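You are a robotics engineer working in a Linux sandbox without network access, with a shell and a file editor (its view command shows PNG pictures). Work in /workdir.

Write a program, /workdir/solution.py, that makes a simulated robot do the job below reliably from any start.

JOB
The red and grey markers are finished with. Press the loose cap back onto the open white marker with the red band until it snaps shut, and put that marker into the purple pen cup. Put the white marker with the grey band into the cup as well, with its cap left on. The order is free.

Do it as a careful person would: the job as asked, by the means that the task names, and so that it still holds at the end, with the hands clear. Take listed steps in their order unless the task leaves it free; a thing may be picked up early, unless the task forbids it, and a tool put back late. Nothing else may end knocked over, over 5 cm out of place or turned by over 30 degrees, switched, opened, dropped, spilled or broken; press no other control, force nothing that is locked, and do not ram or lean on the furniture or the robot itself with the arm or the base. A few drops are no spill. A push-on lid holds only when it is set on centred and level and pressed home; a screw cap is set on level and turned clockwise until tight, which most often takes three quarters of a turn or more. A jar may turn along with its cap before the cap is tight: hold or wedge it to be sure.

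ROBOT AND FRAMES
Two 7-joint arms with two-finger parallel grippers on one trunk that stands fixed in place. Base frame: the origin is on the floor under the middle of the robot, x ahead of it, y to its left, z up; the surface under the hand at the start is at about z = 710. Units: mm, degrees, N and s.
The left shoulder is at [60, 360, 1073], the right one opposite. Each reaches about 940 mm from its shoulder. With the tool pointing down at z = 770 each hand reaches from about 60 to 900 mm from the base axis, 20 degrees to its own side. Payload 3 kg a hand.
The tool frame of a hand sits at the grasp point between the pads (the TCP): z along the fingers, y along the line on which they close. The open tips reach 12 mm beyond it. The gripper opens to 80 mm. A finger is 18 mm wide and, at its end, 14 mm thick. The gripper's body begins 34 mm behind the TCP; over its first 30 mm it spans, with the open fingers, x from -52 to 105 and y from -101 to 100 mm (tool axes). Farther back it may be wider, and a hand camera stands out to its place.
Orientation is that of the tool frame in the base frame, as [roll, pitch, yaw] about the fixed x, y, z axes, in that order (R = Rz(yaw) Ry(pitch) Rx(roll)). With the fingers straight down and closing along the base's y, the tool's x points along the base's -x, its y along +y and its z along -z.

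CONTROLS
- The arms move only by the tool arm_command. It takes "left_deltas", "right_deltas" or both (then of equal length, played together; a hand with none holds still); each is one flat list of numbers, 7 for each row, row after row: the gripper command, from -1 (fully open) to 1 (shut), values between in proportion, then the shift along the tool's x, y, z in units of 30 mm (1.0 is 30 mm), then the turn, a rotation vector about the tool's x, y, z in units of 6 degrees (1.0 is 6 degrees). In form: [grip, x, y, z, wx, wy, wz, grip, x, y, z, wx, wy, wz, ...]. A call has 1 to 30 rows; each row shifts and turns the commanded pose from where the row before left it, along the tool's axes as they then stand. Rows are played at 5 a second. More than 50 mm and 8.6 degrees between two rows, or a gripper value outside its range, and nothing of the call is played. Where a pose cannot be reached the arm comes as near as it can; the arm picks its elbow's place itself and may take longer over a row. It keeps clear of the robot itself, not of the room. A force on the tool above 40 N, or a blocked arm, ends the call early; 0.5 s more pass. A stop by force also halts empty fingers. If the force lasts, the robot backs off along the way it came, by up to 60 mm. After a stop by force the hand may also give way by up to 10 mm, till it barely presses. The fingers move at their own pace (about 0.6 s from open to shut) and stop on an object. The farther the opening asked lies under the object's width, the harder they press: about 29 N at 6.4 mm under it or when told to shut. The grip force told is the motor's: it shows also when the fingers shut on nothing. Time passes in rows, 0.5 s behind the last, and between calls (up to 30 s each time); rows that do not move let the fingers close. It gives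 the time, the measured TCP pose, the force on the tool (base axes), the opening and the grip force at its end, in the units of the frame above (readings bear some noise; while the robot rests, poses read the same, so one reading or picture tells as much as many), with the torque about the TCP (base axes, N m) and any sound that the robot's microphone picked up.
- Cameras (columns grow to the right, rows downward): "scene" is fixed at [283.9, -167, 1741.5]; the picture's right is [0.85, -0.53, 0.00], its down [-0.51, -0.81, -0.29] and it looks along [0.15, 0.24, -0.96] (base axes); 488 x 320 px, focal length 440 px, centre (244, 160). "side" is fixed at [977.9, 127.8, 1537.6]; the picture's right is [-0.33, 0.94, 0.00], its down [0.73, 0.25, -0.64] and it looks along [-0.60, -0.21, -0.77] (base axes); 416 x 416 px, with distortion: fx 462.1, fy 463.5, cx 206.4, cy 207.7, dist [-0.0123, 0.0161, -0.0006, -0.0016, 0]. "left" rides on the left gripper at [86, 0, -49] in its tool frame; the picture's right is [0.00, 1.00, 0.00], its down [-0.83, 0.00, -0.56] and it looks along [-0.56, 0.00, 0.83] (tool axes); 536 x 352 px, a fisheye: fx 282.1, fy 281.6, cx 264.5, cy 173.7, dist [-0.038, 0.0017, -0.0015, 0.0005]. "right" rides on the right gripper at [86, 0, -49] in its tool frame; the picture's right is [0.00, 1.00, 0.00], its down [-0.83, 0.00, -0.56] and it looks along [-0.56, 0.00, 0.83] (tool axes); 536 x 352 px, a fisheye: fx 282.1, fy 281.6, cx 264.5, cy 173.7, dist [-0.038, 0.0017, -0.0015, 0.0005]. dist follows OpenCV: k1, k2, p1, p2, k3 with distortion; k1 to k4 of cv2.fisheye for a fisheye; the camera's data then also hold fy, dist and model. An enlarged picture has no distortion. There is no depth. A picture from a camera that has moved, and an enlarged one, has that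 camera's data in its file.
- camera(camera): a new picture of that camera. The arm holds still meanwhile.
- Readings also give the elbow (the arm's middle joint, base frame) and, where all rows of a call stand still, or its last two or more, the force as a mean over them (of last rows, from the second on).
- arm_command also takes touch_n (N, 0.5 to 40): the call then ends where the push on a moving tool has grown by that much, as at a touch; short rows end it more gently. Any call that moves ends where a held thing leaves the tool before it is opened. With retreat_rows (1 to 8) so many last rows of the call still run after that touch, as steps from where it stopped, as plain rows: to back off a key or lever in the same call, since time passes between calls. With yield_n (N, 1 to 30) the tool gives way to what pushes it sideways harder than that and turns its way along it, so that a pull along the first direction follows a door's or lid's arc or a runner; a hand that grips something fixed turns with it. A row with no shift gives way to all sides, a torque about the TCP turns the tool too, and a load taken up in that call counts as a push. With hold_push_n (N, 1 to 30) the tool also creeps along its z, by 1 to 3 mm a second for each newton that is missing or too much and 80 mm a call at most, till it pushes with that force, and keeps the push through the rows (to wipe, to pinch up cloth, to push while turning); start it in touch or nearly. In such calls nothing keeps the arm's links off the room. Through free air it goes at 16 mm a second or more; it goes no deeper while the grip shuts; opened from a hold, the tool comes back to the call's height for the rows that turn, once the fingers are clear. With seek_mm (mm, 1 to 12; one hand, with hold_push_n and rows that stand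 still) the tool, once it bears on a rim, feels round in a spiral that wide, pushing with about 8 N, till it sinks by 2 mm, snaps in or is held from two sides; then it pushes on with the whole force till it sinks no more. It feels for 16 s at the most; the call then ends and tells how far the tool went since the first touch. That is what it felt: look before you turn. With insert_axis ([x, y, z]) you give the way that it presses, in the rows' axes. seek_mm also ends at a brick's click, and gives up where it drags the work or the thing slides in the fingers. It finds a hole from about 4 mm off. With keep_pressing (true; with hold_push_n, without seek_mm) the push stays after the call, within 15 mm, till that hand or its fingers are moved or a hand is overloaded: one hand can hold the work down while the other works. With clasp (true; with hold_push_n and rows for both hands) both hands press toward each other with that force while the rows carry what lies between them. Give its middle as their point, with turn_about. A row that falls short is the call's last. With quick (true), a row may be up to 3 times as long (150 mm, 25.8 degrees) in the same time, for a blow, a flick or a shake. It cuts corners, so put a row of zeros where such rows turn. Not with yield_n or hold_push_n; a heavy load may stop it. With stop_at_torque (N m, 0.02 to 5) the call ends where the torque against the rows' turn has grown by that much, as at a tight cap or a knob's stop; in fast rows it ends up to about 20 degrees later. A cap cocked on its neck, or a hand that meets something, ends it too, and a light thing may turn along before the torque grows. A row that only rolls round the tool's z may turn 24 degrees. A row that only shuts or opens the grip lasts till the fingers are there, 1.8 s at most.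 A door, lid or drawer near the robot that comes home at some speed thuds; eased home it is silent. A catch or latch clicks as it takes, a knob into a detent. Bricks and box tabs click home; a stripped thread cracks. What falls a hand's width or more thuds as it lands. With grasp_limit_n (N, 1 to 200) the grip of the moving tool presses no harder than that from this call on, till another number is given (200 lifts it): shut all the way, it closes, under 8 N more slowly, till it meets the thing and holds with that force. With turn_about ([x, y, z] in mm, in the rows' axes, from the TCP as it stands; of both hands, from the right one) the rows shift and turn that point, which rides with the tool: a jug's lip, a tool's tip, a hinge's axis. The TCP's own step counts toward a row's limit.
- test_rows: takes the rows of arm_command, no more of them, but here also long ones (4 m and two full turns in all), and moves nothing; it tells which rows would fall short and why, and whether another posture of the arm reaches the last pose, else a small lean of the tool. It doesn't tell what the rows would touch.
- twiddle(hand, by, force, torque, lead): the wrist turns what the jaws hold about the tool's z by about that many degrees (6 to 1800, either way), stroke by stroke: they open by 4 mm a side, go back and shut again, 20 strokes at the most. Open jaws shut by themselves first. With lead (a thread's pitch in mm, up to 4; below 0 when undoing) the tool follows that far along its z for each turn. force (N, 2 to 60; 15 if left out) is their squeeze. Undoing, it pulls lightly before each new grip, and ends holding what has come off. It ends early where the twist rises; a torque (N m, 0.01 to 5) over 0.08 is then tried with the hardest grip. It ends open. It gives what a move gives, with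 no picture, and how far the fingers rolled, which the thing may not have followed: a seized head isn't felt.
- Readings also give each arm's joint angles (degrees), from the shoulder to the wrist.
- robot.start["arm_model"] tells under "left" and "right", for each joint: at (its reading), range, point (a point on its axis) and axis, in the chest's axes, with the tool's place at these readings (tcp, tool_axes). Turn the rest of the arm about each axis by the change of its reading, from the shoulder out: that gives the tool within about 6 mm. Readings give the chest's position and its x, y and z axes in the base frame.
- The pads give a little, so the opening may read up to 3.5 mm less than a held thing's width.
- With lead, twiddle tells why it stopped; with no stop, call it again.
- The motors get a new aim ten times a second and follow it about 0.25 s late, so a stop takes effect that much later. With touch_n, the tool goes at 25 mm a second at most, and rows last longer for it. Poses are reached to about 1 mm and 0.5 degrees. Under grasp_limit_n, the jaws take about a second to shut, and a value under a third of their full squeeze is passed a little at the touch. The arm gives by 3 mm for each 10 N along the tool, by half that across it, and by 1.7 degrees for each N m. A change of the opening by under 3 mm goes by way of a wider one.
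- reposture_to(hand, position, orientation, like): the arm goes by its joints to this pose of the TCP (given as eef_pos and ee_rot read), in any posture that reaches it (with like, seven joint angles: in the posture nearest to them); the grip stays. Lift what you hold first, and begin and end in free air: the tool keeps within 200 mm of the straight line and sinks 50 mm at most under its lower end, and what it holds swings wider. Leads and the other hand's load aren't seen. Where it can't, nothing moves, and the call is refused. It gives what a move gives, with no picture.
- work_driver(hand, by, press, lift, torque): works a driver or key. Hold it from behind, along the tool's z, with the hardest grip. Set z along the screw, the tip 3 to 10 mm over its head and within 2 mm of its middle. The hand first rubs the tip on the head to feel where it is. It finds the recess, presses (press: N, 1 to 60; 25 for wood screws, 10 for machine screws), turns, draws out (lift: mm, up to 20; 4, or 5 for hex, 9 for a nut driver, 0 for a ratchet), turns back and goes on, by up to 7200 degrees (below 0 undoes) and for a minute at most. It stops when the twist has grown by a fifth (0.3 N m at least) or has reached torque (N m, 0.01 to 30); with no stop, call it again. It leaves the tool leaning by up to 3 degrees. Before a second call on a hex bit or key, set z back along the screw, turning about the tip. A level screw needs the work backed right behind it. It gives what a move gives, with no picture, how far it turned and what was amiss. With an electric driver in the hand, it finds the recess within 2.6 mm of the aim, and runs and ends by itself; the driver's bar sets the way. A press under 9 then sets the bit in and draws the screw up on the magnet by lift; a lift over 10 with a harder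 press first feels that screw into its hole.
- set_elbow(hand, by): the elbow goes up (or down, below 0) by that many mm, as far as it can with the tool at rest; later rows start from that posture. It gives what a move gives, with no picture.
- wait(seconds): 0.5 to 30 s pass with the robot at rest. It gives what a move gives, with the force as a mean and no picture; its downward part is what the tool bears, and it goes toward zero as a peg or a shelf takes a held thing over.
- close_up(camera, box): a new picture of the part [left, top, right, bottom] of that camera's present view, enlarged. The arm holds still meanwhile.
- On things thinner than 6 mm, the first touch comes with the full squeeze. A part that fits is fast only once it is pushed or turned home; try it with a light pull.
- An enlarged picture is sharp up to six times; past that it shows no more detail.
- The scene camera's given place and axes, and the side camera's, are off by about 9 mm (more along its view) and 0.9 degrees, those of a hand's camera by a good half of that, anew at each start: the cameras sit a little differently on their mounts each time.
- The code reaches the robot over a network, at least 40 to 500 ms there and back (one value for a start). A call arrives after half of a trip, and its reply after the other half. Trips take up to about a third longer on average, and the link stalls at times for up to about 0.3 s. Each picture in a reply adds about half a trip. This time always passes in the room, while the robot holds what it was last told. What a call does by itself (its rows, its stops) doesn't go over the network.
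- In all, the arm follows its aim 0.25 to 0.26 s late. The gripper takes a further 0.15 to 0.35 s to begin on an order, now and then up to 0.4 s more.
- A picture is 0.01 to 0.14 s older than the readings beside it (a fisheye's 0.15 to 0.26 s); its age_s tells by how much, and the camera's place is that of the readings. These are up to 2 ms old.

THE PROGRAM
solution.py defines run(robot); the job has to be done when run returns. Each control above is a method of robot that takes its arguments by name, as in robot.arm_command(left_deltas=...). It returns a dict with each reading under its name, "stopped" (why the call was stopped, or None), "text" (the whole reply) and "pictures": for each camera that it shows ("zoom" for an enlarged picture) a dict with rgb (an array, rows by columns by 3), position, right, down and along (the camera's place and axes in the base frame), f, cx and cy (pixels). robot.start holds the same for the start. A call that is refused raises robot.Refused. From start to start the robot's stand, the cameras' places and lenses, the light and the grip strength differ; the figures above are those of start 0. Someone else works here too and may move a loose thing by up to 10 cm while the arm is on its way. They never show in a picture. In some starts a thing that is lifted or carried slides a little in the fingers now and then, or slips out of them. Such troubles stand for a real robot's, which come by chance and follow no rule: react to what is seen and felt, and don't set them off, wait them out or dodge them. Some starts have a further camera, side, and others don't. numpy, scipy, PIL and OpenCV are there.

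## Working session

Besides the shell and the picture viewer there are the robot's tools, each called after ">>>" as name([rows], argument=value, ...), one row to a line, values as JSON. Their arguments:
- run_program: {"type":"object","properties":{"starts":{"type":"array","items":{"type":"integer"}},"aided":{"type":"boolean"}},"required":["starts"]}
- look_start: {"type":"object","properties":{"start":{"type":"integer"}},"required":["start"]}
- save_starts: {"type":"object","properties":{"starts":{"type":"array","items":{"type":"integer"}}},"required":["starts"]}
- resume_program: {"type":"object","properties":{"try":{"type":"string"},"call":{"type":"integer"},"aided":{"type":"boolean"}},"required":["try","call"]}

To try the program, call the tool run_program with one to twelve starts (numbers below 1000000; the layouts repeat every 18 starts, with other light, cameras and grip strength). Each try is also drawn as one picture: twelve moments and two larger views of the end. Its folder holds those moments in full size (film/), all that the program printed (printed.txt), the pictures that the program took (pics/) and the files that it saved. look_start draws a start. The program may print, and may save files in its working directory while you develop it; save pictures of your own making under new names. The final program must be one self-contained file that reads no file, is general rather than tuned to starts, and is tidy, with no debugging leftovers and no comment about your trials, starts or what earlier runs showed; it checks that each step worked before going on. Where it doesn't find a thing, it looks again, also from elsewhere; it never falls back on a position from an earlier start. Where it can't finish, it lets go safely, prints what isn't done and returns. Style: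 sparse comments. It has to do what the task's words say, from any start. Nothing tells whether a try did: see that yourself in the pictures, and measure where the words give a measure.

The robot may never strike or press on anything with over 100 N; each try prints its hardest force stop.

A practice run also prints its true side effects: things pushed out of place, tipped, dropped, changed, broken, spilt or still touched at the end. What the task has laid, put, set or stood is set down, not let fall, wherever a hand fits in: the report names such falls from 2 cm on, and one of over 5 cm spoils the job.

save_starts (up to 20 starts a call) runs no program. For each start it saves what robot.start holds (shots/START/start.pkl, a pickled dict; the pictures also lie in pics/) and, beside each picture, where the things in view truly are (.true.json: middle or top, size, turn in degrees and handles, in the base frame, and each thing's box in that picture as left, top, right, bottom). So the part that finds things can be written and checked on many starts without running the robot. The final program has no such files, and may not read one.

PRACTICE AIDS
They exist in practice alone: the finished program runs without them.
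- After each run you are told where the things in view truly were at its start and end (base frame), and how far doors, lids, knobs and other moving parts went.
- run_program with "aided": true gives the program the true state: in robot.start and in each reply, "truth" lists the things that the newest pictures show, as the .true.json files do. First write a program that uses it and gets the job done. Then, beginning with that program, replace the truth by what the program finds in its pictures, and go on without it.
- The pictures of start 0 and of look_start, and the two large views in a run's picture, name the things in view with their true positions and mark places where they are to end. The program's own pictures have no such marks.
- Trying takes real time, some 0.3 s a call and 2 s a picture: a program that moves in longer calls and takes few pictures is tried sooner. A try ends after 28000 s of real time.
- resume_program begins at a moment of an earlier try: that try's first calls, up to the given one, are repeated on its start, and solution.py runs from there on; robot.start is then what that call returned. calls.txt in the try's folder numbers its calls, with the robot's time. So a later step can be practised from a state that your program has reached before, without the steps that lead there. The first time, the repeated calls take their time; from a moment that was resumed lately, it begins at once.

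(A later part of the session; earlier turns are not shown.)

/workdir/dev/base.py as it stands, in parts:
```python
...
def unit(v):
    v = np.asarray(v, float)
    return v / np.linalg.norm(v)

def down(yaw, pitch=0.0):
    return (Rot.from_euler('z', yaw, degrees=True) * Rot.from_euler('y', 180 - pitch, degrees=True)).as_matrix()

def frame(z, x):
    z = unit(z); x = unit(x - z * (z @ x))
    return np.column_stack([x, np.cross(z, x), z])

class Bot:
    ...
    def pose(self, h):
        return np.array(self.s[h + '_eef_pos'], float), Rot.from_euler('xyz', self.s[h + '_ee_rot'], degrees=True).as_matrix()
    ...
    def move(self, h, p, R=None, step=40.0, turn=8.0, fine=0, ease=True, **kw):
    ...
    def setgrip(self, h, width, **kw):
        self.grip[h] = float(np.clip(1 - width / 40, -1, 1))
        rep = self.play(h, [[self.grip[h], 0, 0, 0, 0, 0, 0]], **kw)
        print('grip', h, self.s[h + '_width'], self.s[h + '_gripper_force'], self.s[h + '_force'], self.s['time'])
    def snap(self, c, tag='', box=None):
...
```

View /workdir/v/m.png

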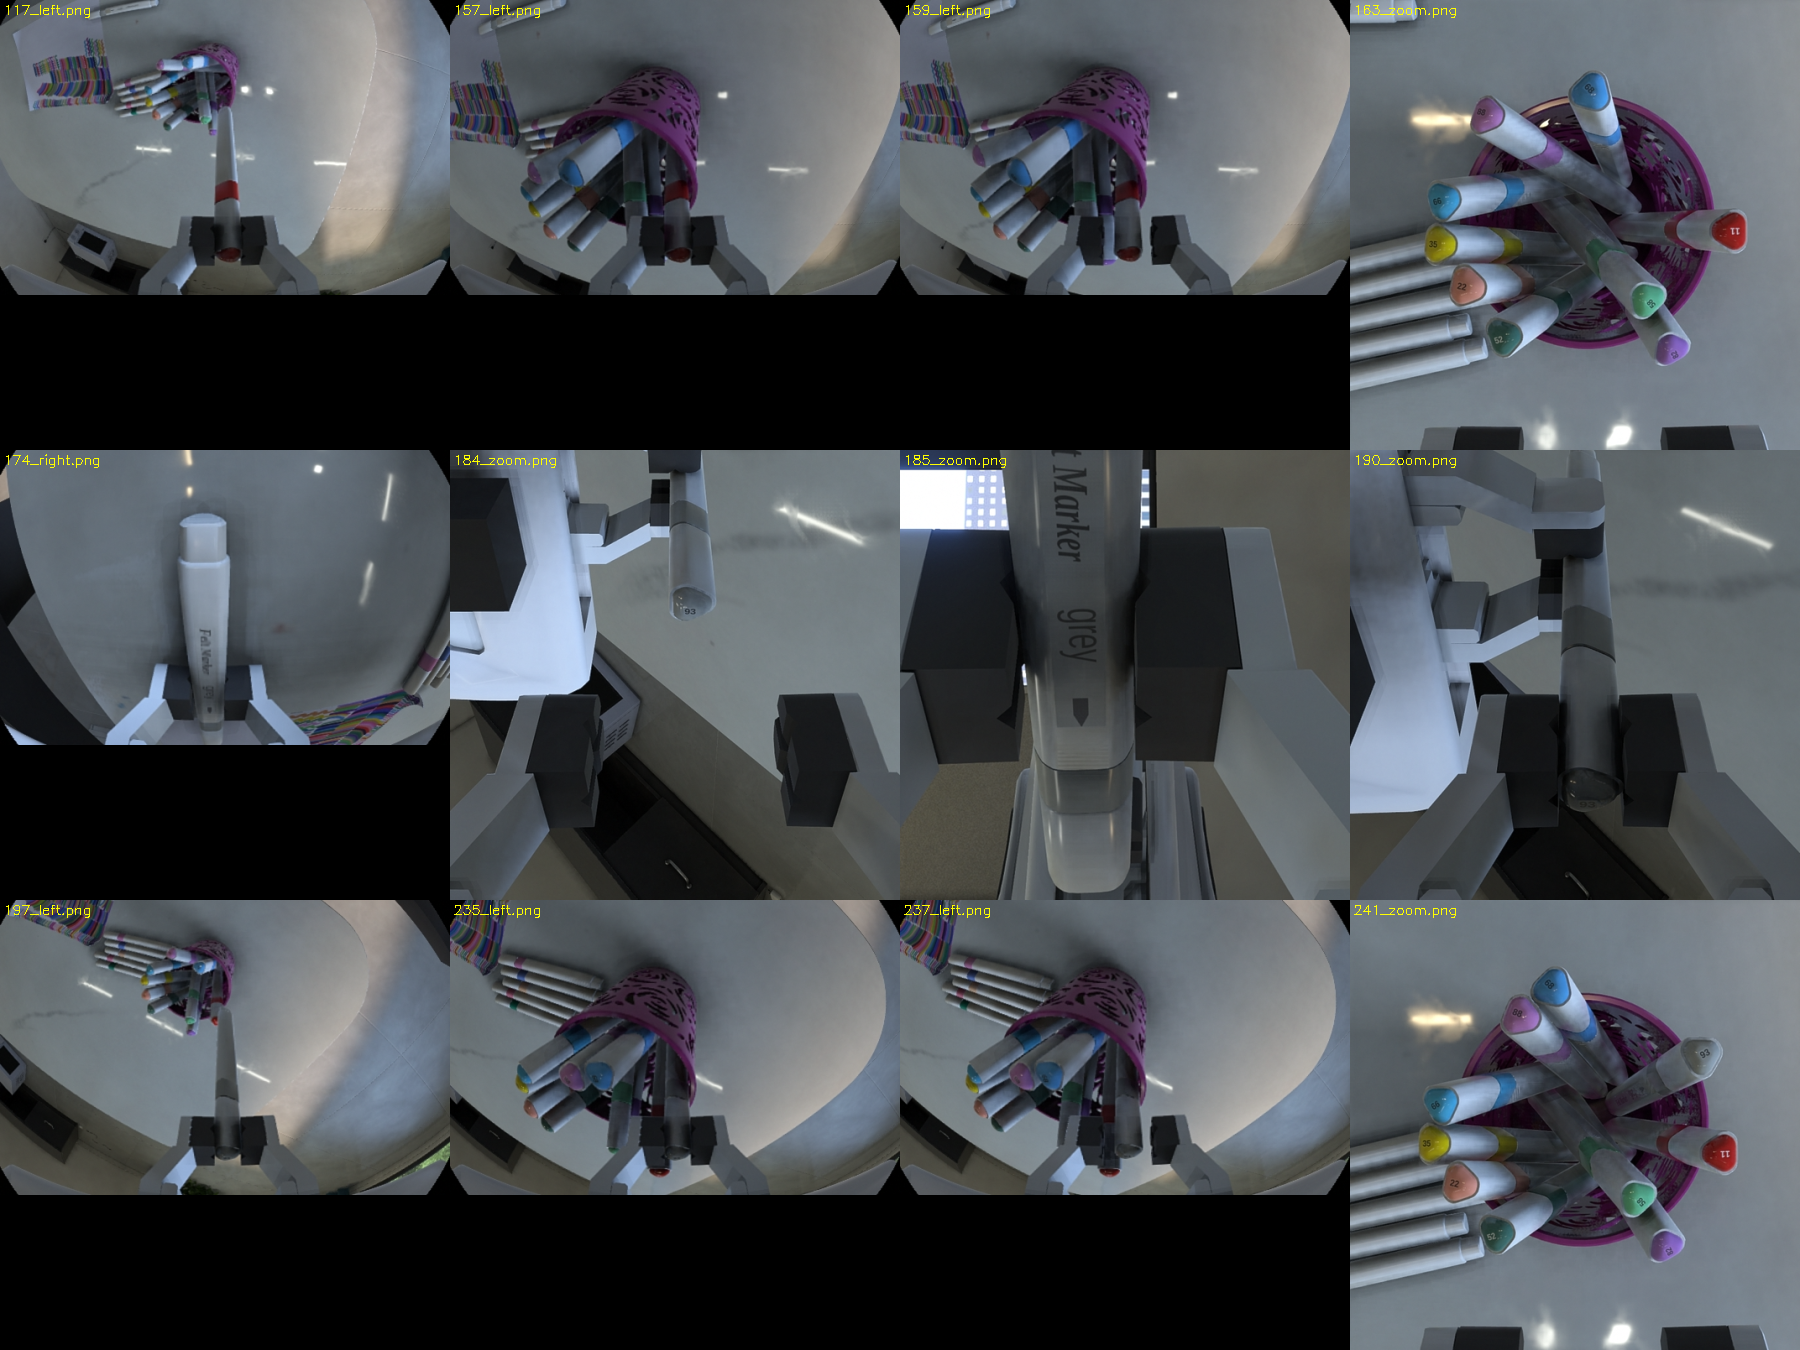

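```bash
cd /workdir; cat > dev/p6.py <<'E'
def run(robot):
    b = Bot(robot)
    L, Rr = 'left', 'right'
    T = {t['name']: t for t in robot.start['truth']}
    dy = np.array([0, T['pen cup']['centre'][1] - 161, 0])
    def look(c, tag, box=None):
        s = b.snap(c, tag, box)
        for t in s['truth']:
            if t['name'].startswith(('red', 'grey', 'pen')):
                T[t['name']] = t
                print('   TRUE', tag, t['name'], t['centre'], t['yaw'], t['tilt'], 'L', np.round(b.pose(L)[1].T @ (t['centre'] - b.pose(L)[0]), 1), 'R', np.round(b.pose(Rr)[1].T @ (t['centre'] - b.pose(Rr)[0]), 1))
    P = lambda n: np.array(T[n]['centre'], float)
    hd = 17.3
    b.setgrip(Rr, 35); b.setgrip(L, 35)
    b.move(Rr, P('red marker') + [0, 0, 160], down(hd))
    look(Rr, 'high')
    b.move(Rr, P('red marker') + [0, 0, 50], down(hd))
    look(Rr, 'low')
    m = P('red marker'); hd += T['red marker']['yaw'] + 127
    b.move(Rr, m + [0, 0, 50], down(hd))
    b.move(Rr, m + [0, 0, 8], step=10, fine=1)
    b.setgrip(Rr, 0)
    inR = b.pose(Rr)[1].T @ (m - b.pose(Rr)[0]); inR[1] = 0
    look(Rr, 'grasped')
    b.move(Rr, m + [0, 0, 100], step=20)
    look(Rr, 'lifted')
    M = np.array([620, -120, 830.]) + dy
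    RR = down(90, 45)
    b.move(Rr, M - RR @ inR, RR)
    look(Rr, 'turned')
    c = np.array([620, 29, 740.]) + dy
    b.move(L, [620, 250, 900], down(0))
    b.move(L, c + [0, 60, 60], down(0))
    look(L, 'cap')
    if 'red marker cap' in T: c = P('red marker cap') + [0, 0, 15]
    b.move(L, c + [0, 0, 30], down(0))
    b.move(L, c + [0, 0, -7], step=10, fine=1)
    b.setgrip(L, 0)
    inL = b.pose(L)[1].T @ (c - [0, 0, 30] - b.pose(L)[0]); inL[1] = 0
    look(L, 'capheld', [164, 135, 364, 335])
    b.move(L, c + [0, 0, 160], step=20)
    p, R = b.pose(Rr); M = p + R @ inR; u = -R[:, 0]
    RL = frame(-u, np.array([-1., 0, 0]))
    b.move(L, M + u * 100 - RL @ inL, RL)
    b.move(L, M + u * 68 - RL @ inL, RL, step=10, fine=1)
    look(L, 'near', [164, 135, 364, 335])
    b.move(L, M + u * 31 - RL @ inL, RL, step=2, touch_n=9)
    b.move(L, M + u * 39 - RL @ inL, RL, step=2)
    b.setgrip(Rr, 40)
    b.move(Rr, b.cmd[Rr][0] - b.cmd[Rr][1][:, 2] * 80)
    look(L, 'held')
    def insert(bot, rim, yaw, length):
        C = P('pen cup') * [1, 1, 0]
        bot = C + [*bot, 713]; d = unit(C + [*rim, 808] - bot)
        R = frame(-d, -np.array([np.cos(np.radians(yaw)), np.sin(np.radians(yaw)), 0]))
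        b.move(L, bot + d * (length + 150), R)
        look(L, 'above')
        if np.linalg.norm(C - P('pen cup') * [1, 1, 0]) > 5: bot += P('pen cup') * [1, 1, 0] - C; b.move(L, bot + d * (length + 150), R)
        b.move(L, bot + d * (length + 40), R, step=10, touch_n=4)
        b.move(L, bot + d * (length + 4), R, step=3, touch_n=3)
        b.setgrip(L, 22)
        b.move(L, b.cmd[L][0] + d * 60, step=8)
        look(L, 'in')
    b.move(Rr, [550, -300, 950], down(0))
    b.move(L, [600, 100, 1000] + dy, down(0))
    insert((10, 24), (10, 31), 0, 127)
    b.move(L, [550, 300, 1000], down(0))
    b.setgrip(Rr, 35); b.setgrip(L, 35)
    b.move(Rr, P('grey marker') + [0, 0, 160], down(-89))
    look(Rr, 'grey high')
    m = P('grey marker'); hd = -89 + T['grey marker']['yaw'] + 92
    b.move(Rr, m + [0, 0, 60], down(hd))
    b.move(Rr, m + [0, 0, 8], step=10, fine=1)
    b.setgrip(Rr, 0)
    inR = b.pose(Rr)[1].T @ (m - b.pose(Rr)[0]); inR[1] = 0
    look(Rr, 'grasped')
    b.move(Rr, m + [0, 0, 200], step=20)
    b.move(Rr, [550, -150, 900] + dy, down(0))
    M = np.array([620, -120, 830.]) + dy
    b.move(Rr, M - RR @ inR, RR)
    look(Rr, 'turned')
    p, R = b.pose(Rr); M = p + R @ inR; u = -R[:, 0]
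    RL = frame(-u, np.array([-1., 0, 0]))
    b.move(L, [620, 200, 950], down(0))
    b.move(L, M + u * 110, RL)
    b.move(L, M + u * 63, RL, step=10, fine=1)
    b.setgrip(L, 0)
    look(L, 'near', [164, 135, 364, 335])
    b.setgrip(Rr, 40)
    b.move(Rr, b.cmd[Rr][0] - b.cmd[Rr][1][:, 2] * 80)
    b.move(Rr, [550, -300, 950], down(0))
    b.move(L, [600, 100, 1000] + dy, down(0))
    insert((-8, 25), (-10, 32), 0, 127)
E
cat dev/base.py dev/p6.py > solution.py
```

```text
(no output)
```

>>> run_program(starts=[1,2,3,4,5,6,7,8,9,10,11,12], aided=true)

```text
start 1: the program ran to its end; ended at 122 s after 71 calls; force stops 0; side effects: none; picture: runs/007_start1/film.png
truly, at the start (base frame, mm): red marker middle [681.0, -131.0, 716.0], turned -127.0 degrees; pen cup middle [432.0, 111.0, 759.0], turned -90.0 degrees; grey marker middle [330.0, -34.0, 716.0], turned -92.0 degrees; lilac marker cap middle [465.0, 131.0, 820.0], turned -154.0 degrees; mint green marker cap middle [451.0, 123.0, 823.0], turned -139.0 degrees; pine green marker cap middle [463.0, 90.0, 826.0], turned 106.0 degrees; salmon marker cap middle [451.0, 80.0, 829.0], turned 79.0 degrees; light blue marker cap middle [397.0, 117.0, 831.0], turned 27.0 degrees; yellow marker cap middle [438.0, 72.0, 825.0], turned 84.0 degrees; turquoise marker cap middle [423.0, 74.0, 825.0], turned 101.0 degrees; orchid pink marker cap middle [403.0, 87.0, 819.0], turned 62.0 degrees; pine green marker middle [456.0, 109.0, 775.0], turned 106.0 degrees; lilac marker middle [443.0, 118.0, 772.0], turned -154.0 degrees; salmon marker middle [455.0, 94.0, 777.0], turned 79.0 degrees; light blue marker middle [407.0, 123.0, 777.0], turned 27.0 degrees; mint green marker middle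 [435.0, 107.0, 774.0], turned -139.0 degrees
truly, at the end (base frame, mm): red marker middle [424.0, 122.0, 773.0], turned -122.0 degrees; pen cup middle [432.0, 111.0, 759.0], turned -90.0 degrees; grey marker middle [424.0, 127.0, 798.0], turned 57.0 degrees; grey marker cap middle [403.0, 120.0, 848.0], turned 57.0 degrees; red marker cap middle [401.0, 117.0, 822.0], turned -122.0 degrees; mint green marker cap middle [450.0, 123.0, 823.0], turned -139.0 degrees; light blue marker cap middle [397.0, 99.0, 827.0], turned 25.0 degrees; pine green marker cap middle [458.0, 96.0, 830.0], turned 91.0 degrees; lilac marker cap middle [465.0, 131.0, 820.0], turned -154.0 degrees; salmon marker cap middle [450.0, 79.0, 829.0], turned 78.0 degrees; orchid pink marker cap middle [402.0, 87.0, 820.0], turned 62.0 degrees; turquoise marker cap middle [422.0, 74.0, 825.0], turned 101.0 degrees; yellow marker cap middle [438.0, 72.0, 825.0], turned 85.0 degrees; light blue marker middle [406.0, 114.0, 776.0], turned 25.0 degrees; pine green marker middle [458.0, 108.0, 777.0], turned 91.0 degrees; orchid pink marker middle [416.0, 110.0, 772.0], turned 62.0 degrees
32.3, -32.5, 130.0, 119.0, 78.1, 72.3, -138.4] w 39.4 0.1 F [0.2, -0.6, 0.5] t 104.0
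move right [ 550. -300.  950.] err [-0.2 -1.7  0. ] 0.65 [-85.8, -36.4, 90.6, 134.4, 46.0, 54.8, -25.4] w 39.4 0.2 F [-0.1, -0.5, -0.4] t 107.7
move left [ 600.   50. 1000.] err [0.1 0.4 1.5] 0.14 [28.5, 16.6, 1.4, 107.0, -0.4, 56.5, 30.1] w 11.8 27.6 F [0.1, -0.2, 1.1] t 110.1
move left [418.2 156.4 989.2] err [-1.   0.5  0.9] 0.1 [27.4, -18.6, 1.4, 152.5, 5.2, 43.0, 25.1] w 11.8 27.5 F [0.0, 0.0, 0.5] t 112.5
snap left above [('red marker', [422.0, 130.0, 773.0], 27), ('red marker cap', [397.0, 128.0, 822.0], 27)]
   TRUE above red marker [422.0, 130.0, 773.0] -125.0 27 L [ 2.000e-01 -1.090e+01  2.185e+02] R [129.5 432.4 173.5]
   TRUE above pen cup [432.0, 111.0, 759.0] -90.0 0 L [ -9.5 -28.9 234.1] R [119.7 413.5 187.7]
   TRUE above grey marker [419.0, 152.0, 927.0] 89.0 5 L [-0.4 -0.3 63.3] R [131.2 453.6  19.4]
   TRUE above grey marker cap [417.0, 156.0, 981.0] 89.0 5 L [ 0.4 -0.2  9.1] R [132.7 457.3 -34.7]
   TRUE above red marker cap [397.0, 128.0, 822.0] -125.0 27 L [ 24.1 -16.5 169.3] R [154.1 430.2 124.3]
STOP stopped in row 9 (left hand): the force on the tool changed by as much as was asked; the commanded pose now lies on the row's line, as far along as the tool got
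move left [420.5 148.3 879.5] err [-1.4  4.  46.1] 0.1 [27.7, -9.1, 2.0, 154.8, 6.4, 31.3, 24.3] w 11.8 27.8 F [-0.5, 0.1, 1.8] t 116.2
STOP stopped in row 2 (left hand): the force on the tool changed by as much as was asked; the commanded pose now lies on the row's line, as far along as the tool got
move left [421.3 145.6 843.6] err [-2.1  6.7 82.1] 0.1 [27.7, -9.1, 2.0, 154.8, 6.4, 31.3, 24.3] w 11.8 28.0 F [1.0, -0.3, 0.2] t 117.2
grip left 21.5 0.0 [0.2, -1.2, -0.4] 118.8
move left [417.9 156.7 985.5] err [-0.3 -0.4  0.3] 0.0 [26.9, -17.9, 2.0, 152.5, 5.5, 42.3, 24.9] w 21.5 0.1 F [-0.3, -0.8, -0.1] t 121.6
snap left in [('red marker', [424.0, 122.0, 773.0], 26), ('red marker cap', [401.0, 117.0, 822.0], 26)]
   TRUE in red marker [424.0, 122.0, 773.0] -122.0 26 L [ -1.5 -18.6 214.8] R [127.5 424.6 173.6]
   TRUE in pen cup [432.0, 111.0, 759.0] -90.0 0 L [ -9.2 -28.6 229.8] R [119.7 413.7 187.7]
   TRUE in grey marker [424.0, 127.0, 798.0] 57.0 24 L [ -2.1 -15.5 189.5] R [127.3 429.5 148.5]
   TRUE in grey marker cap [403.0, 120.0, 848.0] 57.0 24 L [ 17.8 -26.1 139.7] R [147.9 422.2  98.4]
   TRUE in red marker cap [401.0, 117.0, 822.0] -122.0 26 L [ 20.4 -27.2 165.8] R [150.1 419.4 124.4]

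start 2: the program ran to its end; ended at 133 s after 71 calls; force stops 0; side effects: none; picture: runs/007_start2/film.png
truly, at the start (base frame, mm): red marker middle [681.0, -181.0, 716.0], turned -127.0 degrees; pen cup middle [432.0, 61.0, 759.0], turned -90.0 degrees; grey marker middle [330.0, -84.0, 716.0], turned -92.0 degrees; striped drawing middle [402.0, -277.0, 711.0]; lilac marker cap middle [465.0, 81.0, 820.0], turned -154.0 degrees; mint green marker cap middle [451.0, 73.0, 823.0], turned -139.0 degrees; pine green marker cap middle [463.0, 40.0, 826.0], turned 106.0 degrees; light blue marker cap middle [396.0, 67.0, 831.0], turned 27.0 degrees; salmon marker cap middle [451.0, 30.0, 829.0], turned 79.0 degrees; yellow marker cap middle [438.0, 22.0, 825.0], turned 84.0 degrees; turquoise marker cap middle [423.0, 24.0, 825.0], turned 101.0 degrees; orchid pink marker cap middle [403.0, 37.0, 819.0], turned 62.0 degrees; grey marker cap middle [331.0, -139.0, 716.0], turned -92.0 degrees; mauve marker cap middle [463.0, -105.0, 716.0], turned 148.0 degrees; rose pink marker cap middle [503.0, -111.0, 716.0], turned 101.0 degrees; cornflower blue marker cap middle [474.0, -98.0, 716.0], turned 31.0 degrees
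truly, at the end (base frame, mm): red marker middle [440.0, 90.0, 778.0], turned -107.0 degrees; pen cup middle [432.0, 61.0, 759.0], turned -91.0 degrees; grey marker middle [419.0, 89.0, 778.0], turned 87.0 degrees; grey marker cap middle [416.0, 92.0, 832.0], turned 87.0 degrees; red marker cap middle [435.0, 96.0, 832.0], turned -107.0 degrees; mint green marker cap middle [453.0, 71.0, 823.0], turned -140.0 degrees; light blue marker cap middle [397.0, 50.0, 829.0], turned 27.0 degrees; lilac marker cap middle [466.0, 79.0, 821.0], turned -165.0 degrees; orchid pink marker cap middle [401.0, 39.0, 820.0], turned 64.0 degrees; pine green marker cap middle [462.0, 40.0, 827.0], turned 103.0 degrees; salmon marker cap middle [450.0, 30.0, 829.0], turned 83.0 degrees; turquoise marker cap middle [422.0, 25.0, 825.0], turned 108.0 degrees; yellow marker cap middle [437.0, 23.0, 826.0], turned 88.0 degrees; light blue marker middle [406.0, 64.0, 777.0], turned 27.0 degrees; orchid pink marker middle [418.0, 60.0, 772.0], turned 64.0 degrees; lilac marker middle [444.0, 66.0, 773.0], turned -165.0 degrees
p [432.0, 61.0, 759.0] -91.0 0 L [188.8 248.6 -83.8] R [-147.8  189.1  256.1]
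   TRUE near grey marker [620.0, -220.0, 831.0] 90.0 45 L [-0.5 -0.6 63.1] R [-0.  -0.3  7.5]
   TRUE near grey marker cap [620.0, -181.0, 869.0] 90.0 45 L [-0.2  0.1  8.6] R [-54.5  -0.1   8.1]
grip right 39.5 0.1 [-0.1, -0.3, 0.1] 108.8
move right [ 620.  -281.8  892.7] err [-0.7 -0.6 -0.1] 0.3 [-75.6, 74.0, 76.3, 122.3, -37.8, 45.5, -71.8] w 39.5 0.1 F [-0.1, -0.5, -0.8] t 110.6
move right [ 550. -300.  950.] err [-0.5  0.1 -0.3] 0.3 [-78.8, 12.4, 85.7, 136.9, -18.4, 43.5, 20.5] w 39.5 0.2 F [-0.1, -0.2, 0.1] t 114.4
move left [ 600.    0. 1000.] err [ 0.1 -0.9  0.1] 0.33 [33.5, 21.2, 0.3, 100.4, -0.3, 58.3, 33.7] w 11.8 30.1 F [-0.2, 0.5, 0.2] t 116.8
move left [418.2 106.4 989.2] err [-0.1  0.2 -0.3] 0.36 [33.0, -13.5, 1.7, 147.8, 4.4, 42.6, 31.3] w 11.8 29.8 F [-0.2, 0.3, 0.5] t 119.2
snap left above [('red marker', [441.0, 90.0, 778.0], 6), ('red marker cap', [439.0, 95.0, 832.0], 6)]
   TRUE above red marker [441.0, 90.0, 778.0] -107.0 6 L [-18.5  -1.7 212. ] R [109.8 389.9 170.6]
   TRUE above pen cup [432.0, 61.0, 759.0] -91.0 0 L [ -9.2 -29.4 232.8] R [118.8 360.9 189.7]
   TRUE above grey marker [420.0, 102.0, 926.0] 90.0 4 L [-0.6 -0.2 63.1] R [130.3 401.6  22.5]
   TRUE above grey marker cap [418.0, 106.0, 980.0] 90.0 4 L [0.3 0.  8.9] R [132.1 405.5 -31.5]
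   TRUE above red marker cap [439.0, 95.0, 832.0] -107.0 6 L [-17.6  -0.5 157.7] R [111.6 394.8 116.6]
move left [420.5  98.3 879.5] err [-0.4 -0.3 -0.6] 0.42 [33.1, 2.7, 2.8, 150.2, 5.8, 23.9, 30.5] w 11.8 30.4 F [-0.5, -0.4, 0.5] t 124.5
move left [421.3  95.6 843.6] err [-0.4 -0.1 -0.2] 0.42 [33.2, 9.0, 3.1, 149.5, 6.2, 18.4, 30.2] w 11.8 30.3 F [-0.5, 0.9, -0.4] t 128.1
grip left 21.5 0.0 [-0.2, 0.3, 0.3] 129.8
move left [420.  100.  903.4] err [ 0.1 -0.   0.1] 0.42 [32.6, -1.3, 3.0, 150.1, 5.4, 28.1, 30.7] w 21.5 0.0 F [0.6, 0.6, 1.1] t 132.6
snap left in [('red marker', [440.0, 90.0, 778.0], 9), ('red marker cap', [435.0, 96.0, 832.0], 9)]
   TRUE in red marker [440.0, 90.0, 778.0] -107.0 9 L [-17.3  -1.3 126.3] R [110.8 390.1 170.6]
   TRUE in pen cup [432.0, 61.0, 759.0] -91.0 0 L [ -9. -29. 147.] R [118.8 361.1 189.7]
   TRUE in grey marker [419.0, 89.0, 778.0] 87.0 5 L [  3.7  -2.4 125.9] R [131.8 389.1 170.6]
   TRUE in grey marker cap [416.0, 92.0, 832.0] 87.0 5 L [ 5.6 -3.1 71.8] R [134.6 392.  116.5]
   TRUE in red marker cap [435.0, 96.0, 832.0] -107.0 9 L [-13.4   0.9  71.9] R [115.6 396.  116.6]

start 3: the program ran to its end; ended at 177 s after 78 calls; force stops 2, the hardest at 40 N; side effects: none; picture: runs/007_start3/film.png
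truly, at the start (base frame, mm): red marker middle [681.0, -81.0, 716.0], turned -127.0 degrees; pen cup middle [432.0, 161.0, 759.0], turned -90.0 degrees; grey marker middle [330.0, 16.0, 716.0], turned -92.0 degrees; lilac marker cap middle [465.0, 181.0, 820.0], turned -154.0 degrees; mint green marker cap middle [451.0, 173.0, 823.0], turned -139.0 degrees; pine green marker cap middle [463.0, 140.0, 826.0], turned 106.0 degrees; salmon marker cap middle [451.0, 130.0, 829.0], turned 79.0 degrees; light blue marker cap middle [397.0, 167.0, 831.0], turned 27.0 degrees; yellow marker cap middle [438.0, 122.0, 825.0], turned 84.0 degrees; turquoise marker cap middle [423.0, 124.0, 825.0], turned 101.0 degrees; pine green marker middle [456.0, 159.0, 775.0], turned 106.0 degrees; orchid pink marker cap middle [403.0, 137.0, 819.0], turned 62.0 degrees; lilac marker middle [443.0, 168.0, 772.0], turned -154.0 degrees; salmon marker middle [455.0, 144.0, 777.0], turned 79.0 degrees; light blue marker middle [407.0, 173.0, 777.0], turned 27.0 degrees; mint green marker middle [435.0, 157.0, 774.0], turned -139.0 degrees
truly, at the end (base frame, mm): red marker middle [626.0, -9.0, 716.0], turned -166.0 degrees; pen cup middle [430.0, 158.0, 759.0], turned -89.0 degrees; grey marker middle [330.0, 16.0, 716.0], turned -92.0 degrees; light blue marker cap middle [396.0, 143.0, 827.0], turned 28.0 degrees; mint green marker cap middle [454.0, 167.0, 823.0], turned -138.0 degrees; lilac marker cap middle [465.0, 177.0, 820.0], turned -152.0 degrees; orchid pink marker cap middle [403.0, 133.0, 818.0], turned 63.0 degrees; turquoise marker cap middle [423.0, 120.0, 824.0], turned 99.0 degrees; salmon marker cap middle [451.0, 129.0, 830.0], turned 88.0 degrees; pine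 green marker cap middle [463.0, 139.0, 826.0], turned 107.0 degrees; yellow marker cap middle [438.0, 120.0, 826.0], turned 88.0 degrees
6.8  288.9]
grip right 39.9 0.0 [-0.2, -0.1, 0.0] 155.9
move right [ 620.  -316.5  836.1] err [ 156.5 -272.2   -4.1] 41.03 [5.1, 66.5, -49.5, 74.7, 93.4, 80.4, -112.0] w 39.9 0.1 F [0.2, 0.6, 0.4] t 157.8
move right [ 550. -300.  950.] err [ 197.7 -237.4    1.2] 40.83 [26.9, 66.8, -73.9, 72.3, 60.5, 89.4, 0.0] w 39.9 0.2 F [-0.5, 0.5, -0.1] t 161.9
TEXT ['left hand out of reach, approached as far as the arm can: row 19 (row 19: joint 2, 4 at its end (1 is at the shoulder); short by 19.0 mm and 1.0 degrees)']
move left [ 600.  100. 1000.] err [-322.   328.4   64.9] 17.35 [-56.7, -98.6, 40.2, 173.8, 41.3, 86.4, -48.8] w 0.1 32.9 F [0.1, -0.8, -0.8] t 166.9
TEXT ['left hand out of reach, approached as far as the arm can: row 1 (row 1: joint 2, 4 at its end (1 is at the shoulder); short by 14.0 mm and 0.0 degrees)']
move left [416.2 203.4 989.2] err [-139.7  226.3   76. ] 19.94 [-56.9, -98.5, 39.8, 173.8, 40.9, 86.4, -49.0] w 0.1 32.8 F [0.3, -0.1, -0.9] t 168.1
snap left above [('red marker', [626.0, -9.0, 716.0], 90)]
   TRUE above red marker [626.0, -9.0, 716.0] -166.0 90 L [-255.1 -531.8  297.6] R [404.8 335.3 270.1]
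   TRUE above pen cup [430.0, 158.0, 759.0] -89.0 0 L [ -78.9 -343.2  259.1] R [665.5 335.3 256.5]
   TRUE above grey marker [330.0, 16.0, 716.0] -92.0 90 L [  33.8 -481.9  250.2] R [645.1 164.1 304.4]
TEXT ['left hand out of reach, approached as far as the arm can: row 2 (row 2: joint 2, 4 at its end (1 is at the shoulder); short by 10.0 mm and 0.0 degrees)']
move left [418.5 195.3 879.5] err [-139.9  235.   182.3] 19.85 [-57.8, -98.7, 41.1, 173.8, 42.4, 86.7, -49.7] w 0.1 32.1 F [-0.3, 0.7, 0.7] t 169.9
TEXT ['left hand out of reach, approached as far as the arm can: row 3 (row 3: joint 2, 4 at its end (1 is at the shoulder); short by 4.0 mm and 0.0 degrees)']
move left [419.3 192.6 843.6] err [-139.   239.4  215.9] 19.83 [-58.7, -98.9, 42.1, 173.9, 43.7, 86.8, -50.6] w 0.1 32.5 F [-0.1, -0.7, -0.4] t 171.4
grip left 21.9 0.0 [-0.2, 0.9, -0.4] 172.9
move left [418.  197.  903.4] err [-147.7  220.2  213.1] 19.62 [-50.0, -91.1, 28.5, 167.4, 26.7, 85.9, -40.2] w 21.9 0.1 F [-0.4, -0.1, 0.1] t 176.0
snap left in [('red marker', [626.0, -9.0, 716.0], 90)]
   TRUE in red marker [626.0, -9.0, 716.0] -166.0 90 L [-255.  -530.6  349.2] R [404.9 335.3 270.1]
   TRUE in pen cup [430.0, 158.0, 759.0] -89.0 0 L [ -78.4 -342.1  312. ] R [665.6 335.4 256.5]
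   TRUE in grey marker [330.0, 16.0, 716.0] -92.0 90 L [  34.3 -480.8  304.2] R [645.3 164.2 304.4]

start 4: the program ran to its end; ended at 145 s after 73 calls; force stops 0; side effects: none; picture: runs/007_start4/film.png
truly, at the start (base frame, mm): red marker middle [681.0, -131.0, 716.0], turned -127.0 degrees; pen cup middle [432.0, 111.0, 759.0], turned -90.0 degrees; grey marker middle [330.0, -34.0, 716.0], turned -92.0 degrees; lilac marker cap middle [465.0, 131.0, 820.0], turned -154.0 degrees; mint green marker cap middle [451.0, 123.0, 823.0], turned -139.0 degrees; pine green marker cap middle [463.0, 91.0, 826.0], turned 106.0 degrees; salmon marker cap middle [451.0, 80.0, 829.0], turned 79.0 degrees; yellow marker cap middle [438.0, 72.0, 825.0], turned 84.0 degrees; light blue marker cap middle [396.0, 117.0, 831.0], turned 27.0 degrees; turquoise marker cap middle [423.0, 74.0, 825.0], turned 101.0 degrees; pine green marker middle [456.0, 109.0, 775.0], turned 106.0 degrees; orchid pink marker cap middle [403.0, 87.0, 819.0], turned 62.0 degrees; salmon marker middle [455.0, 94.0, 777.0], turned 79.0 degrees; lilac marker middle [443.0, 118.0, 772.0], turned -154.0 degrees; yellow marker middle [442.0, 93.0, 775.0], turned 84.0 degrees; mint green marker middle [435.0, 107.0, 774.0], turned -139.0 degrees
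truly, at the end (base frame, mm): red marker middle [438.0, 212.0, 716.0], turned -3.0 degrees; pen cup middle [432.0, 111.0, 759.0], turned -90.0 degrees; grey marker middle [421.0, 148.0, 862.0], turned 90.0 degrees; grey marker cap middle [420.0, 152.0, 917.0], turned 90.0 degrees; light blue marker cap middle [396.0, 111.0, 830.0], turned 27.0 degrees; mint green marker cap middle [450.0, 124.0, 823.0], turned -139.0 degrees; lilac marker cap middle [465.0, 132.0, 820.0], turned -153.0 degrees; salmon marker cap middle [450.0, 79.0, 829.0], turned 79.0 degrees; pine green marker cap middle [463.0, 90.0, 826.0], turned 107.0 degrees; turquoise marker cap middle [423.0, 74.0, 825.0], turned 100.0 degrees; orchid pink marker cap middle [403.0, 87.0, 818.0], turned 62.0 degrees; yellow marker cap middle [438.0, 72.0, 825.0], turned 84.0 degrees; light blue marker middle [406.0, 120.0, 777.0], turned 27.0 degrees; lilac marker middle [443.0, 118.0, 772.0], turned -153.0 degrees; orchid pink marker middle [418.0, 111.0, 771.0], turned 62.0 degrees; mint green marker middle [435.0, 107.0, 774.0], turned -139.0 degrees
E near grey marker [621.0, -169.0, 831.0] 90.0 45 L [-0.2  0.1 63.1] R [ 0.4 -0.   8.1]
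   TRUE near grey marker cap [621.0, -131.0, 869.0] 90.0 45 L [-0.6  0.   9.3] R [-53.4  -0.3   8.2]
grip right 39.9 0.1 [-0.5, 0.5, 0.7] 123.4
move right [ 620.  -232.1  892.9] err [0.3 1.2 1.1] 0.29 [-131.5, -33.1, 129.0, 118.6, 78.5, 73.6, -138.1] w 39.9 0.1 F [0.2, 0.4, 0.1] t 125.4
move right [ 550. -300.  950.] err [-0.5  0.6  0.3] 0.57 [-85.7, -37.4, 90.4, 134.2, 47.3, 55.9, -26.5] w 39.9 0.0 F [-1.1, -0.4, 0.9] t 129.4
move left [ 600.   50. 1000.] err [-1.1 -0.1  0.3] 0.54 [28.9, 16.3, 1.1, 107.7, 0.0, 55.7, 29.6] w 11.7 23.1 F [0.0, -0.4, 0.2] t 132.0
TEXT ['heard: thud, thud']
move left [418.2 156.4 989.2] err [-0.7  0.3 -1. ] 0.23 [27.6, -18.3, 1.2, 152.6, 5.0, 42.5, 25.3] w 11.7 23.2 F [0.1, -0.6, -0.7] t 134.7
snap left above [('red marker', [437.0, 212.0, 716.0], 90)]
   TRUE above red marker [437.0, 212.0, 716.0] -180.0 90 L [-13.   75.  267.8] R [109.8 512.1 234.3]
   TRUE above pen cup [432.0, 111.0, 759.0] -90.0 0 L [ -8.7 -28.8 232.2] R [115.3 411.2 191.1]
   TRUE above grey marker [419.0, 153.0, 925.0] 90.0 4 L [ 0.1  0.9 63.3] R [126.8 453.6  25.1]
   TRUE above grey marker cap [418.0, 156.0, 979.0] 90.0 4 L [-0.3 -0.   9.2] R [127.4 456.7 -28.9]
STOP stopped in row 9 (left hand): the force on the tool changed by as much as was asked; the commanded pose now lies on the row's line, as far along as the tool got
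move left [420.5 148.3 879.5] err [-0.1  4.  46.1] 0.23 [27.9, -9.0, 1.7, 154.7, 6.3, 31.1, 24.4] w 11.7 23.3 F [0.0, -0.1, 1.1] t 138.9
STOP stopped in row 3 (left hand): the force on the tool changed by as much as was asked; the commanded pose now lies on the row's line, as far along as the tool got
move left [421.3 145.6 843.6] err [-1.7  6.6 82. ] 0.23 [27.9, -9.1, 1.8, 154.8, 6.3, 31.1, 24.5] w 11.7 23.3 F [-0.3, -1.2, 1.5] t 140.4
grip left 21.6 0.1 [0.7, 0.2, -0.4] 141.8
move left [418.3 156.6 985.4] err [-0.  -1.5 -1.4] 0.0 [27.2, -17.5, 1.9, 152.6, 5.4, 41.8, 25.2] w 21.6 0.0 F [0.3, -0.1, -0.1] t 144.8
snap left in [('red marker', [438.0, 212.0, 716.0], 90)]
   TRUE in red marker [438.0, 212.0, 716.0] -3.0 90 L [-13.3  76.3 263.5] R [108.8 512.  234.3]
   TRUE in pen cup [432.0, 111.0, 759.0] -90.0 0 L [ -8.  -27.5 227.9] R [115.3 411.2 191.1]
   TRUE in grey marker [421.0, 148.0, 862.0] 90.0 4 L [  0.3   1.8 122.2] R [125.3 448.5  88.1]
   TRUE in grey marker cap [420.0, 152.0, 917.0] 90.0 4 L [-0.1  1.8 67.1] R [125.9 452.6  33.1]

start 5: the program ran to its end; ended at 153 s after 72 calls; force stops 1, the hardest at 40 N; side effects: none; picture: runs/007_start5/film.png
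truly, at the start (base frame, mm): red marker middle [681.0, -181.0, 716.0], turned -127.0 degrees; pen cup middle [432.0, 61.0, 759.0], turned -90.0 degrees; grey marker middle [330.0, -84.0, 716.0], turned -92.0 degrees; lilac marker cap middle [465.0, 81.0, 820.0], turned -154.0 degrees; pine green marker cap middle [463.0, 40.0, 826.0], turned 106.0 degrees; mint green marker cap middle [451.0, 73.0, 823.0], turned -139.0 degrees; salmon marker cap middle [451.0, 30.0, 829.0], turned 79.0 degrees; yellow marker cap middle [438.0, 22.0, 825.0], turned 84.0 degrees; turquoise marker cap middle [423.0, 24.0, 825.0], turned 101.0 degrees; light blue marker cap middle [396.0, 67.0, 831.0], turned 27.0 degrees; orchid pink marker cap middle [403.0, 37.0, 819.0], turned 62.0 degrees; pine green marker middle [456.0, 59.0, 775.0], turned 106.0 degrees; salmon marker middle [455.0, 44.0, 777.0], turned 79.0 degrees; lilac marker middle [443.0, 68.0, 772.0], turned -154.0 degrees; yellow marker middle [442.0, 43.0, 775.0], turned 84.0 degrees; mint green marker middle [435.0, 57.0, 774.0], turned -139.0 degrees
truly, at the end (base frame, mm): red marker middle [418.0, 75.0, 775.0], turned -49.0 degrees; pen cup middle [432.0, 61.0, 759.0], turned -90.0 degrees; grey marker middle [422.0, 89.0, 778.0], turned 100.0 degrees; grey marker cap middle [420.0, 92.0, 832.0], turned 100.0 degrees; red marker cap middle [396.0, 74.0, 824.0], turned -49.0 degrees; light blue marker cap middle [396.0, 56.0, 829.0], turned 40.0 degrees; mint green marker cap middle [450.0, 73.0, 823.0], turned -139.0 degrees; orchid pink marker cap middle [403.0, 45.0, 827.0], turned 55.0 degrees; lilac marker cap middle [465.0, 81.0, 820.0], turned -154.0 degrees; pine green marker cap middle [462.0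, 39.0, 827.0], turned 104.0 degrees; salmon marker cap middle [450.0, 29.0, 829.0], turned 80.0 degrees; turquoise marker cap middle [422.0, 24.0, 825.0], turned 100.0 degrees; yellow marker cap middle [437.0, 22.0, 825.0], turned 83.0 degrees; light blue marker middle [404.0, 68.0, 777.0], turned 40.0 degrees; lilac marker middle [443.0, 68.0, 772.0], turned -154.0 degrees; mint green marker middle [435.0, 57.0, 774.0], turned -139.0 degrees
truly, parts that move: table drawer slides from 0 (shut) to 300 (open) mm: 0 at the start, 0 to 0 on the way, 0 at the end
2.0, 61.0, 759.0] -90.0 0 L [188.2 249.7 -82.3] R [-147.4  188.   255.4]
   TRUE near grey marker [621.0, -219.0, 831.0] 90.0 46 L [-0.9 -0.7 62.1] R [ 0.6 -0.4  6.6]
   TRUE near grey marker cap [620.0, -181.0, 869.0] 90.0 45 L [ 0.4 -0.3  8.3] R [-53.1   0.3   6.6]
grip right 39.8 0.0 [0.1, -0.8, 0.0] 126.5
move right [ 620.  -280.3  891.8] err [0.9 0.7 0.9] 0.28 [-75.3, 75.3, 76.7, 121.8, -39.1, 46.3, -71.3] w 39.8 0.1 F [0.4, 0.1, 0.1] t 128.4
move right [ 550. -300.  950.] err [0.7 0.6 0.9] 0.22 [-78.7, 15.0, 85.8, 136.2, -21.6, 44.7, 22.8] w 39.8 0.0 F [0.7, 0.5, 0.2] t 132.5
move left [ 600.    0. 1000.] err [-1.  -0.5 -1.8] 0.22 [35.4, 21.2, -1.8, 100.6, 0.9, 58.4, 33.2] w 11.7 32.3 F [0.3, 0.4, 0.8] t 135.1
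move left [418.2 106.4 989.2] err [ 0.4 -2.  -0.2] 0.35 [35.2, -13.2, -0.4, 147.4, 3.7, 42.6, 32.3] w 11.7 32.4 F [-0.1, 0.6, -0.6] t 137.8
snap left above [('red marker', [425.0, 79.0, 776.0], 18), ('red marker cap', [408.0, 82.0, 828.0], 18)]
   TRUE above red marker [425.0, 79.0, 776.0] -47.0 18 L [ -2.2 -10.9 214.3] R [126.5 378.3 174.9]
   TRUE above pen cup [432.0, 61.0, 759.0] -90.0 0 L [ -8.8 -27.7 232.6] R [119.4 360.3 191.9]
   TRUE above grey marker [420.0, 100.0, 926.0] 90.0 5 L [-0.2 -0.1 63.2] R [131.5 399.3  24.9]
   TRUE above grey marker cap [419.0, 104.0, 981.0] 90.0 5 L [-0.2  0.1  8. ] R [132.5 403.3 -30.1]
   TRUE above red marker cap [408.0, 82.0, 828.0] -47.0 18 L [ 13.8 -11.4 161.9] R [143.5 381.3 122.9]
move left [420.5  98.3 879.5] err [-0.8  0.2 -0.7] 0.26 [35.3, 2.7, 0.6, 150.2, 6.2, 24.0, 30.5] w 11.7 32.2 F [0.8, -0.5, 0.1] t 143.8
move left [421.3  95.6 843.6] err [-1.  -0.  -0.3] 0.35 [35.2, 8.9, 1.3, 149.5, 7.2, 18.5, 29.8] w 11.7 32.0 F [-0.1, -0.3, 1.3] t 147.7
grip left 21.8 0.1 [0.6, -0.2, 0.7] 149.1
move left [420.  100.  903.4] err [-0.7 -0.7  0.2] 0.35 [34.8, -1.3, 0.9, 150.1, 5.4, 28.2, 31.2] w 21.8 0.1 F [-0.4, -0.1, -0.3] t 152.2
snap left in [('red marker', [418.0, 75.0, 775.0], 24), ('red marker cap', [396.0, 74.0, 824.0], 24)]
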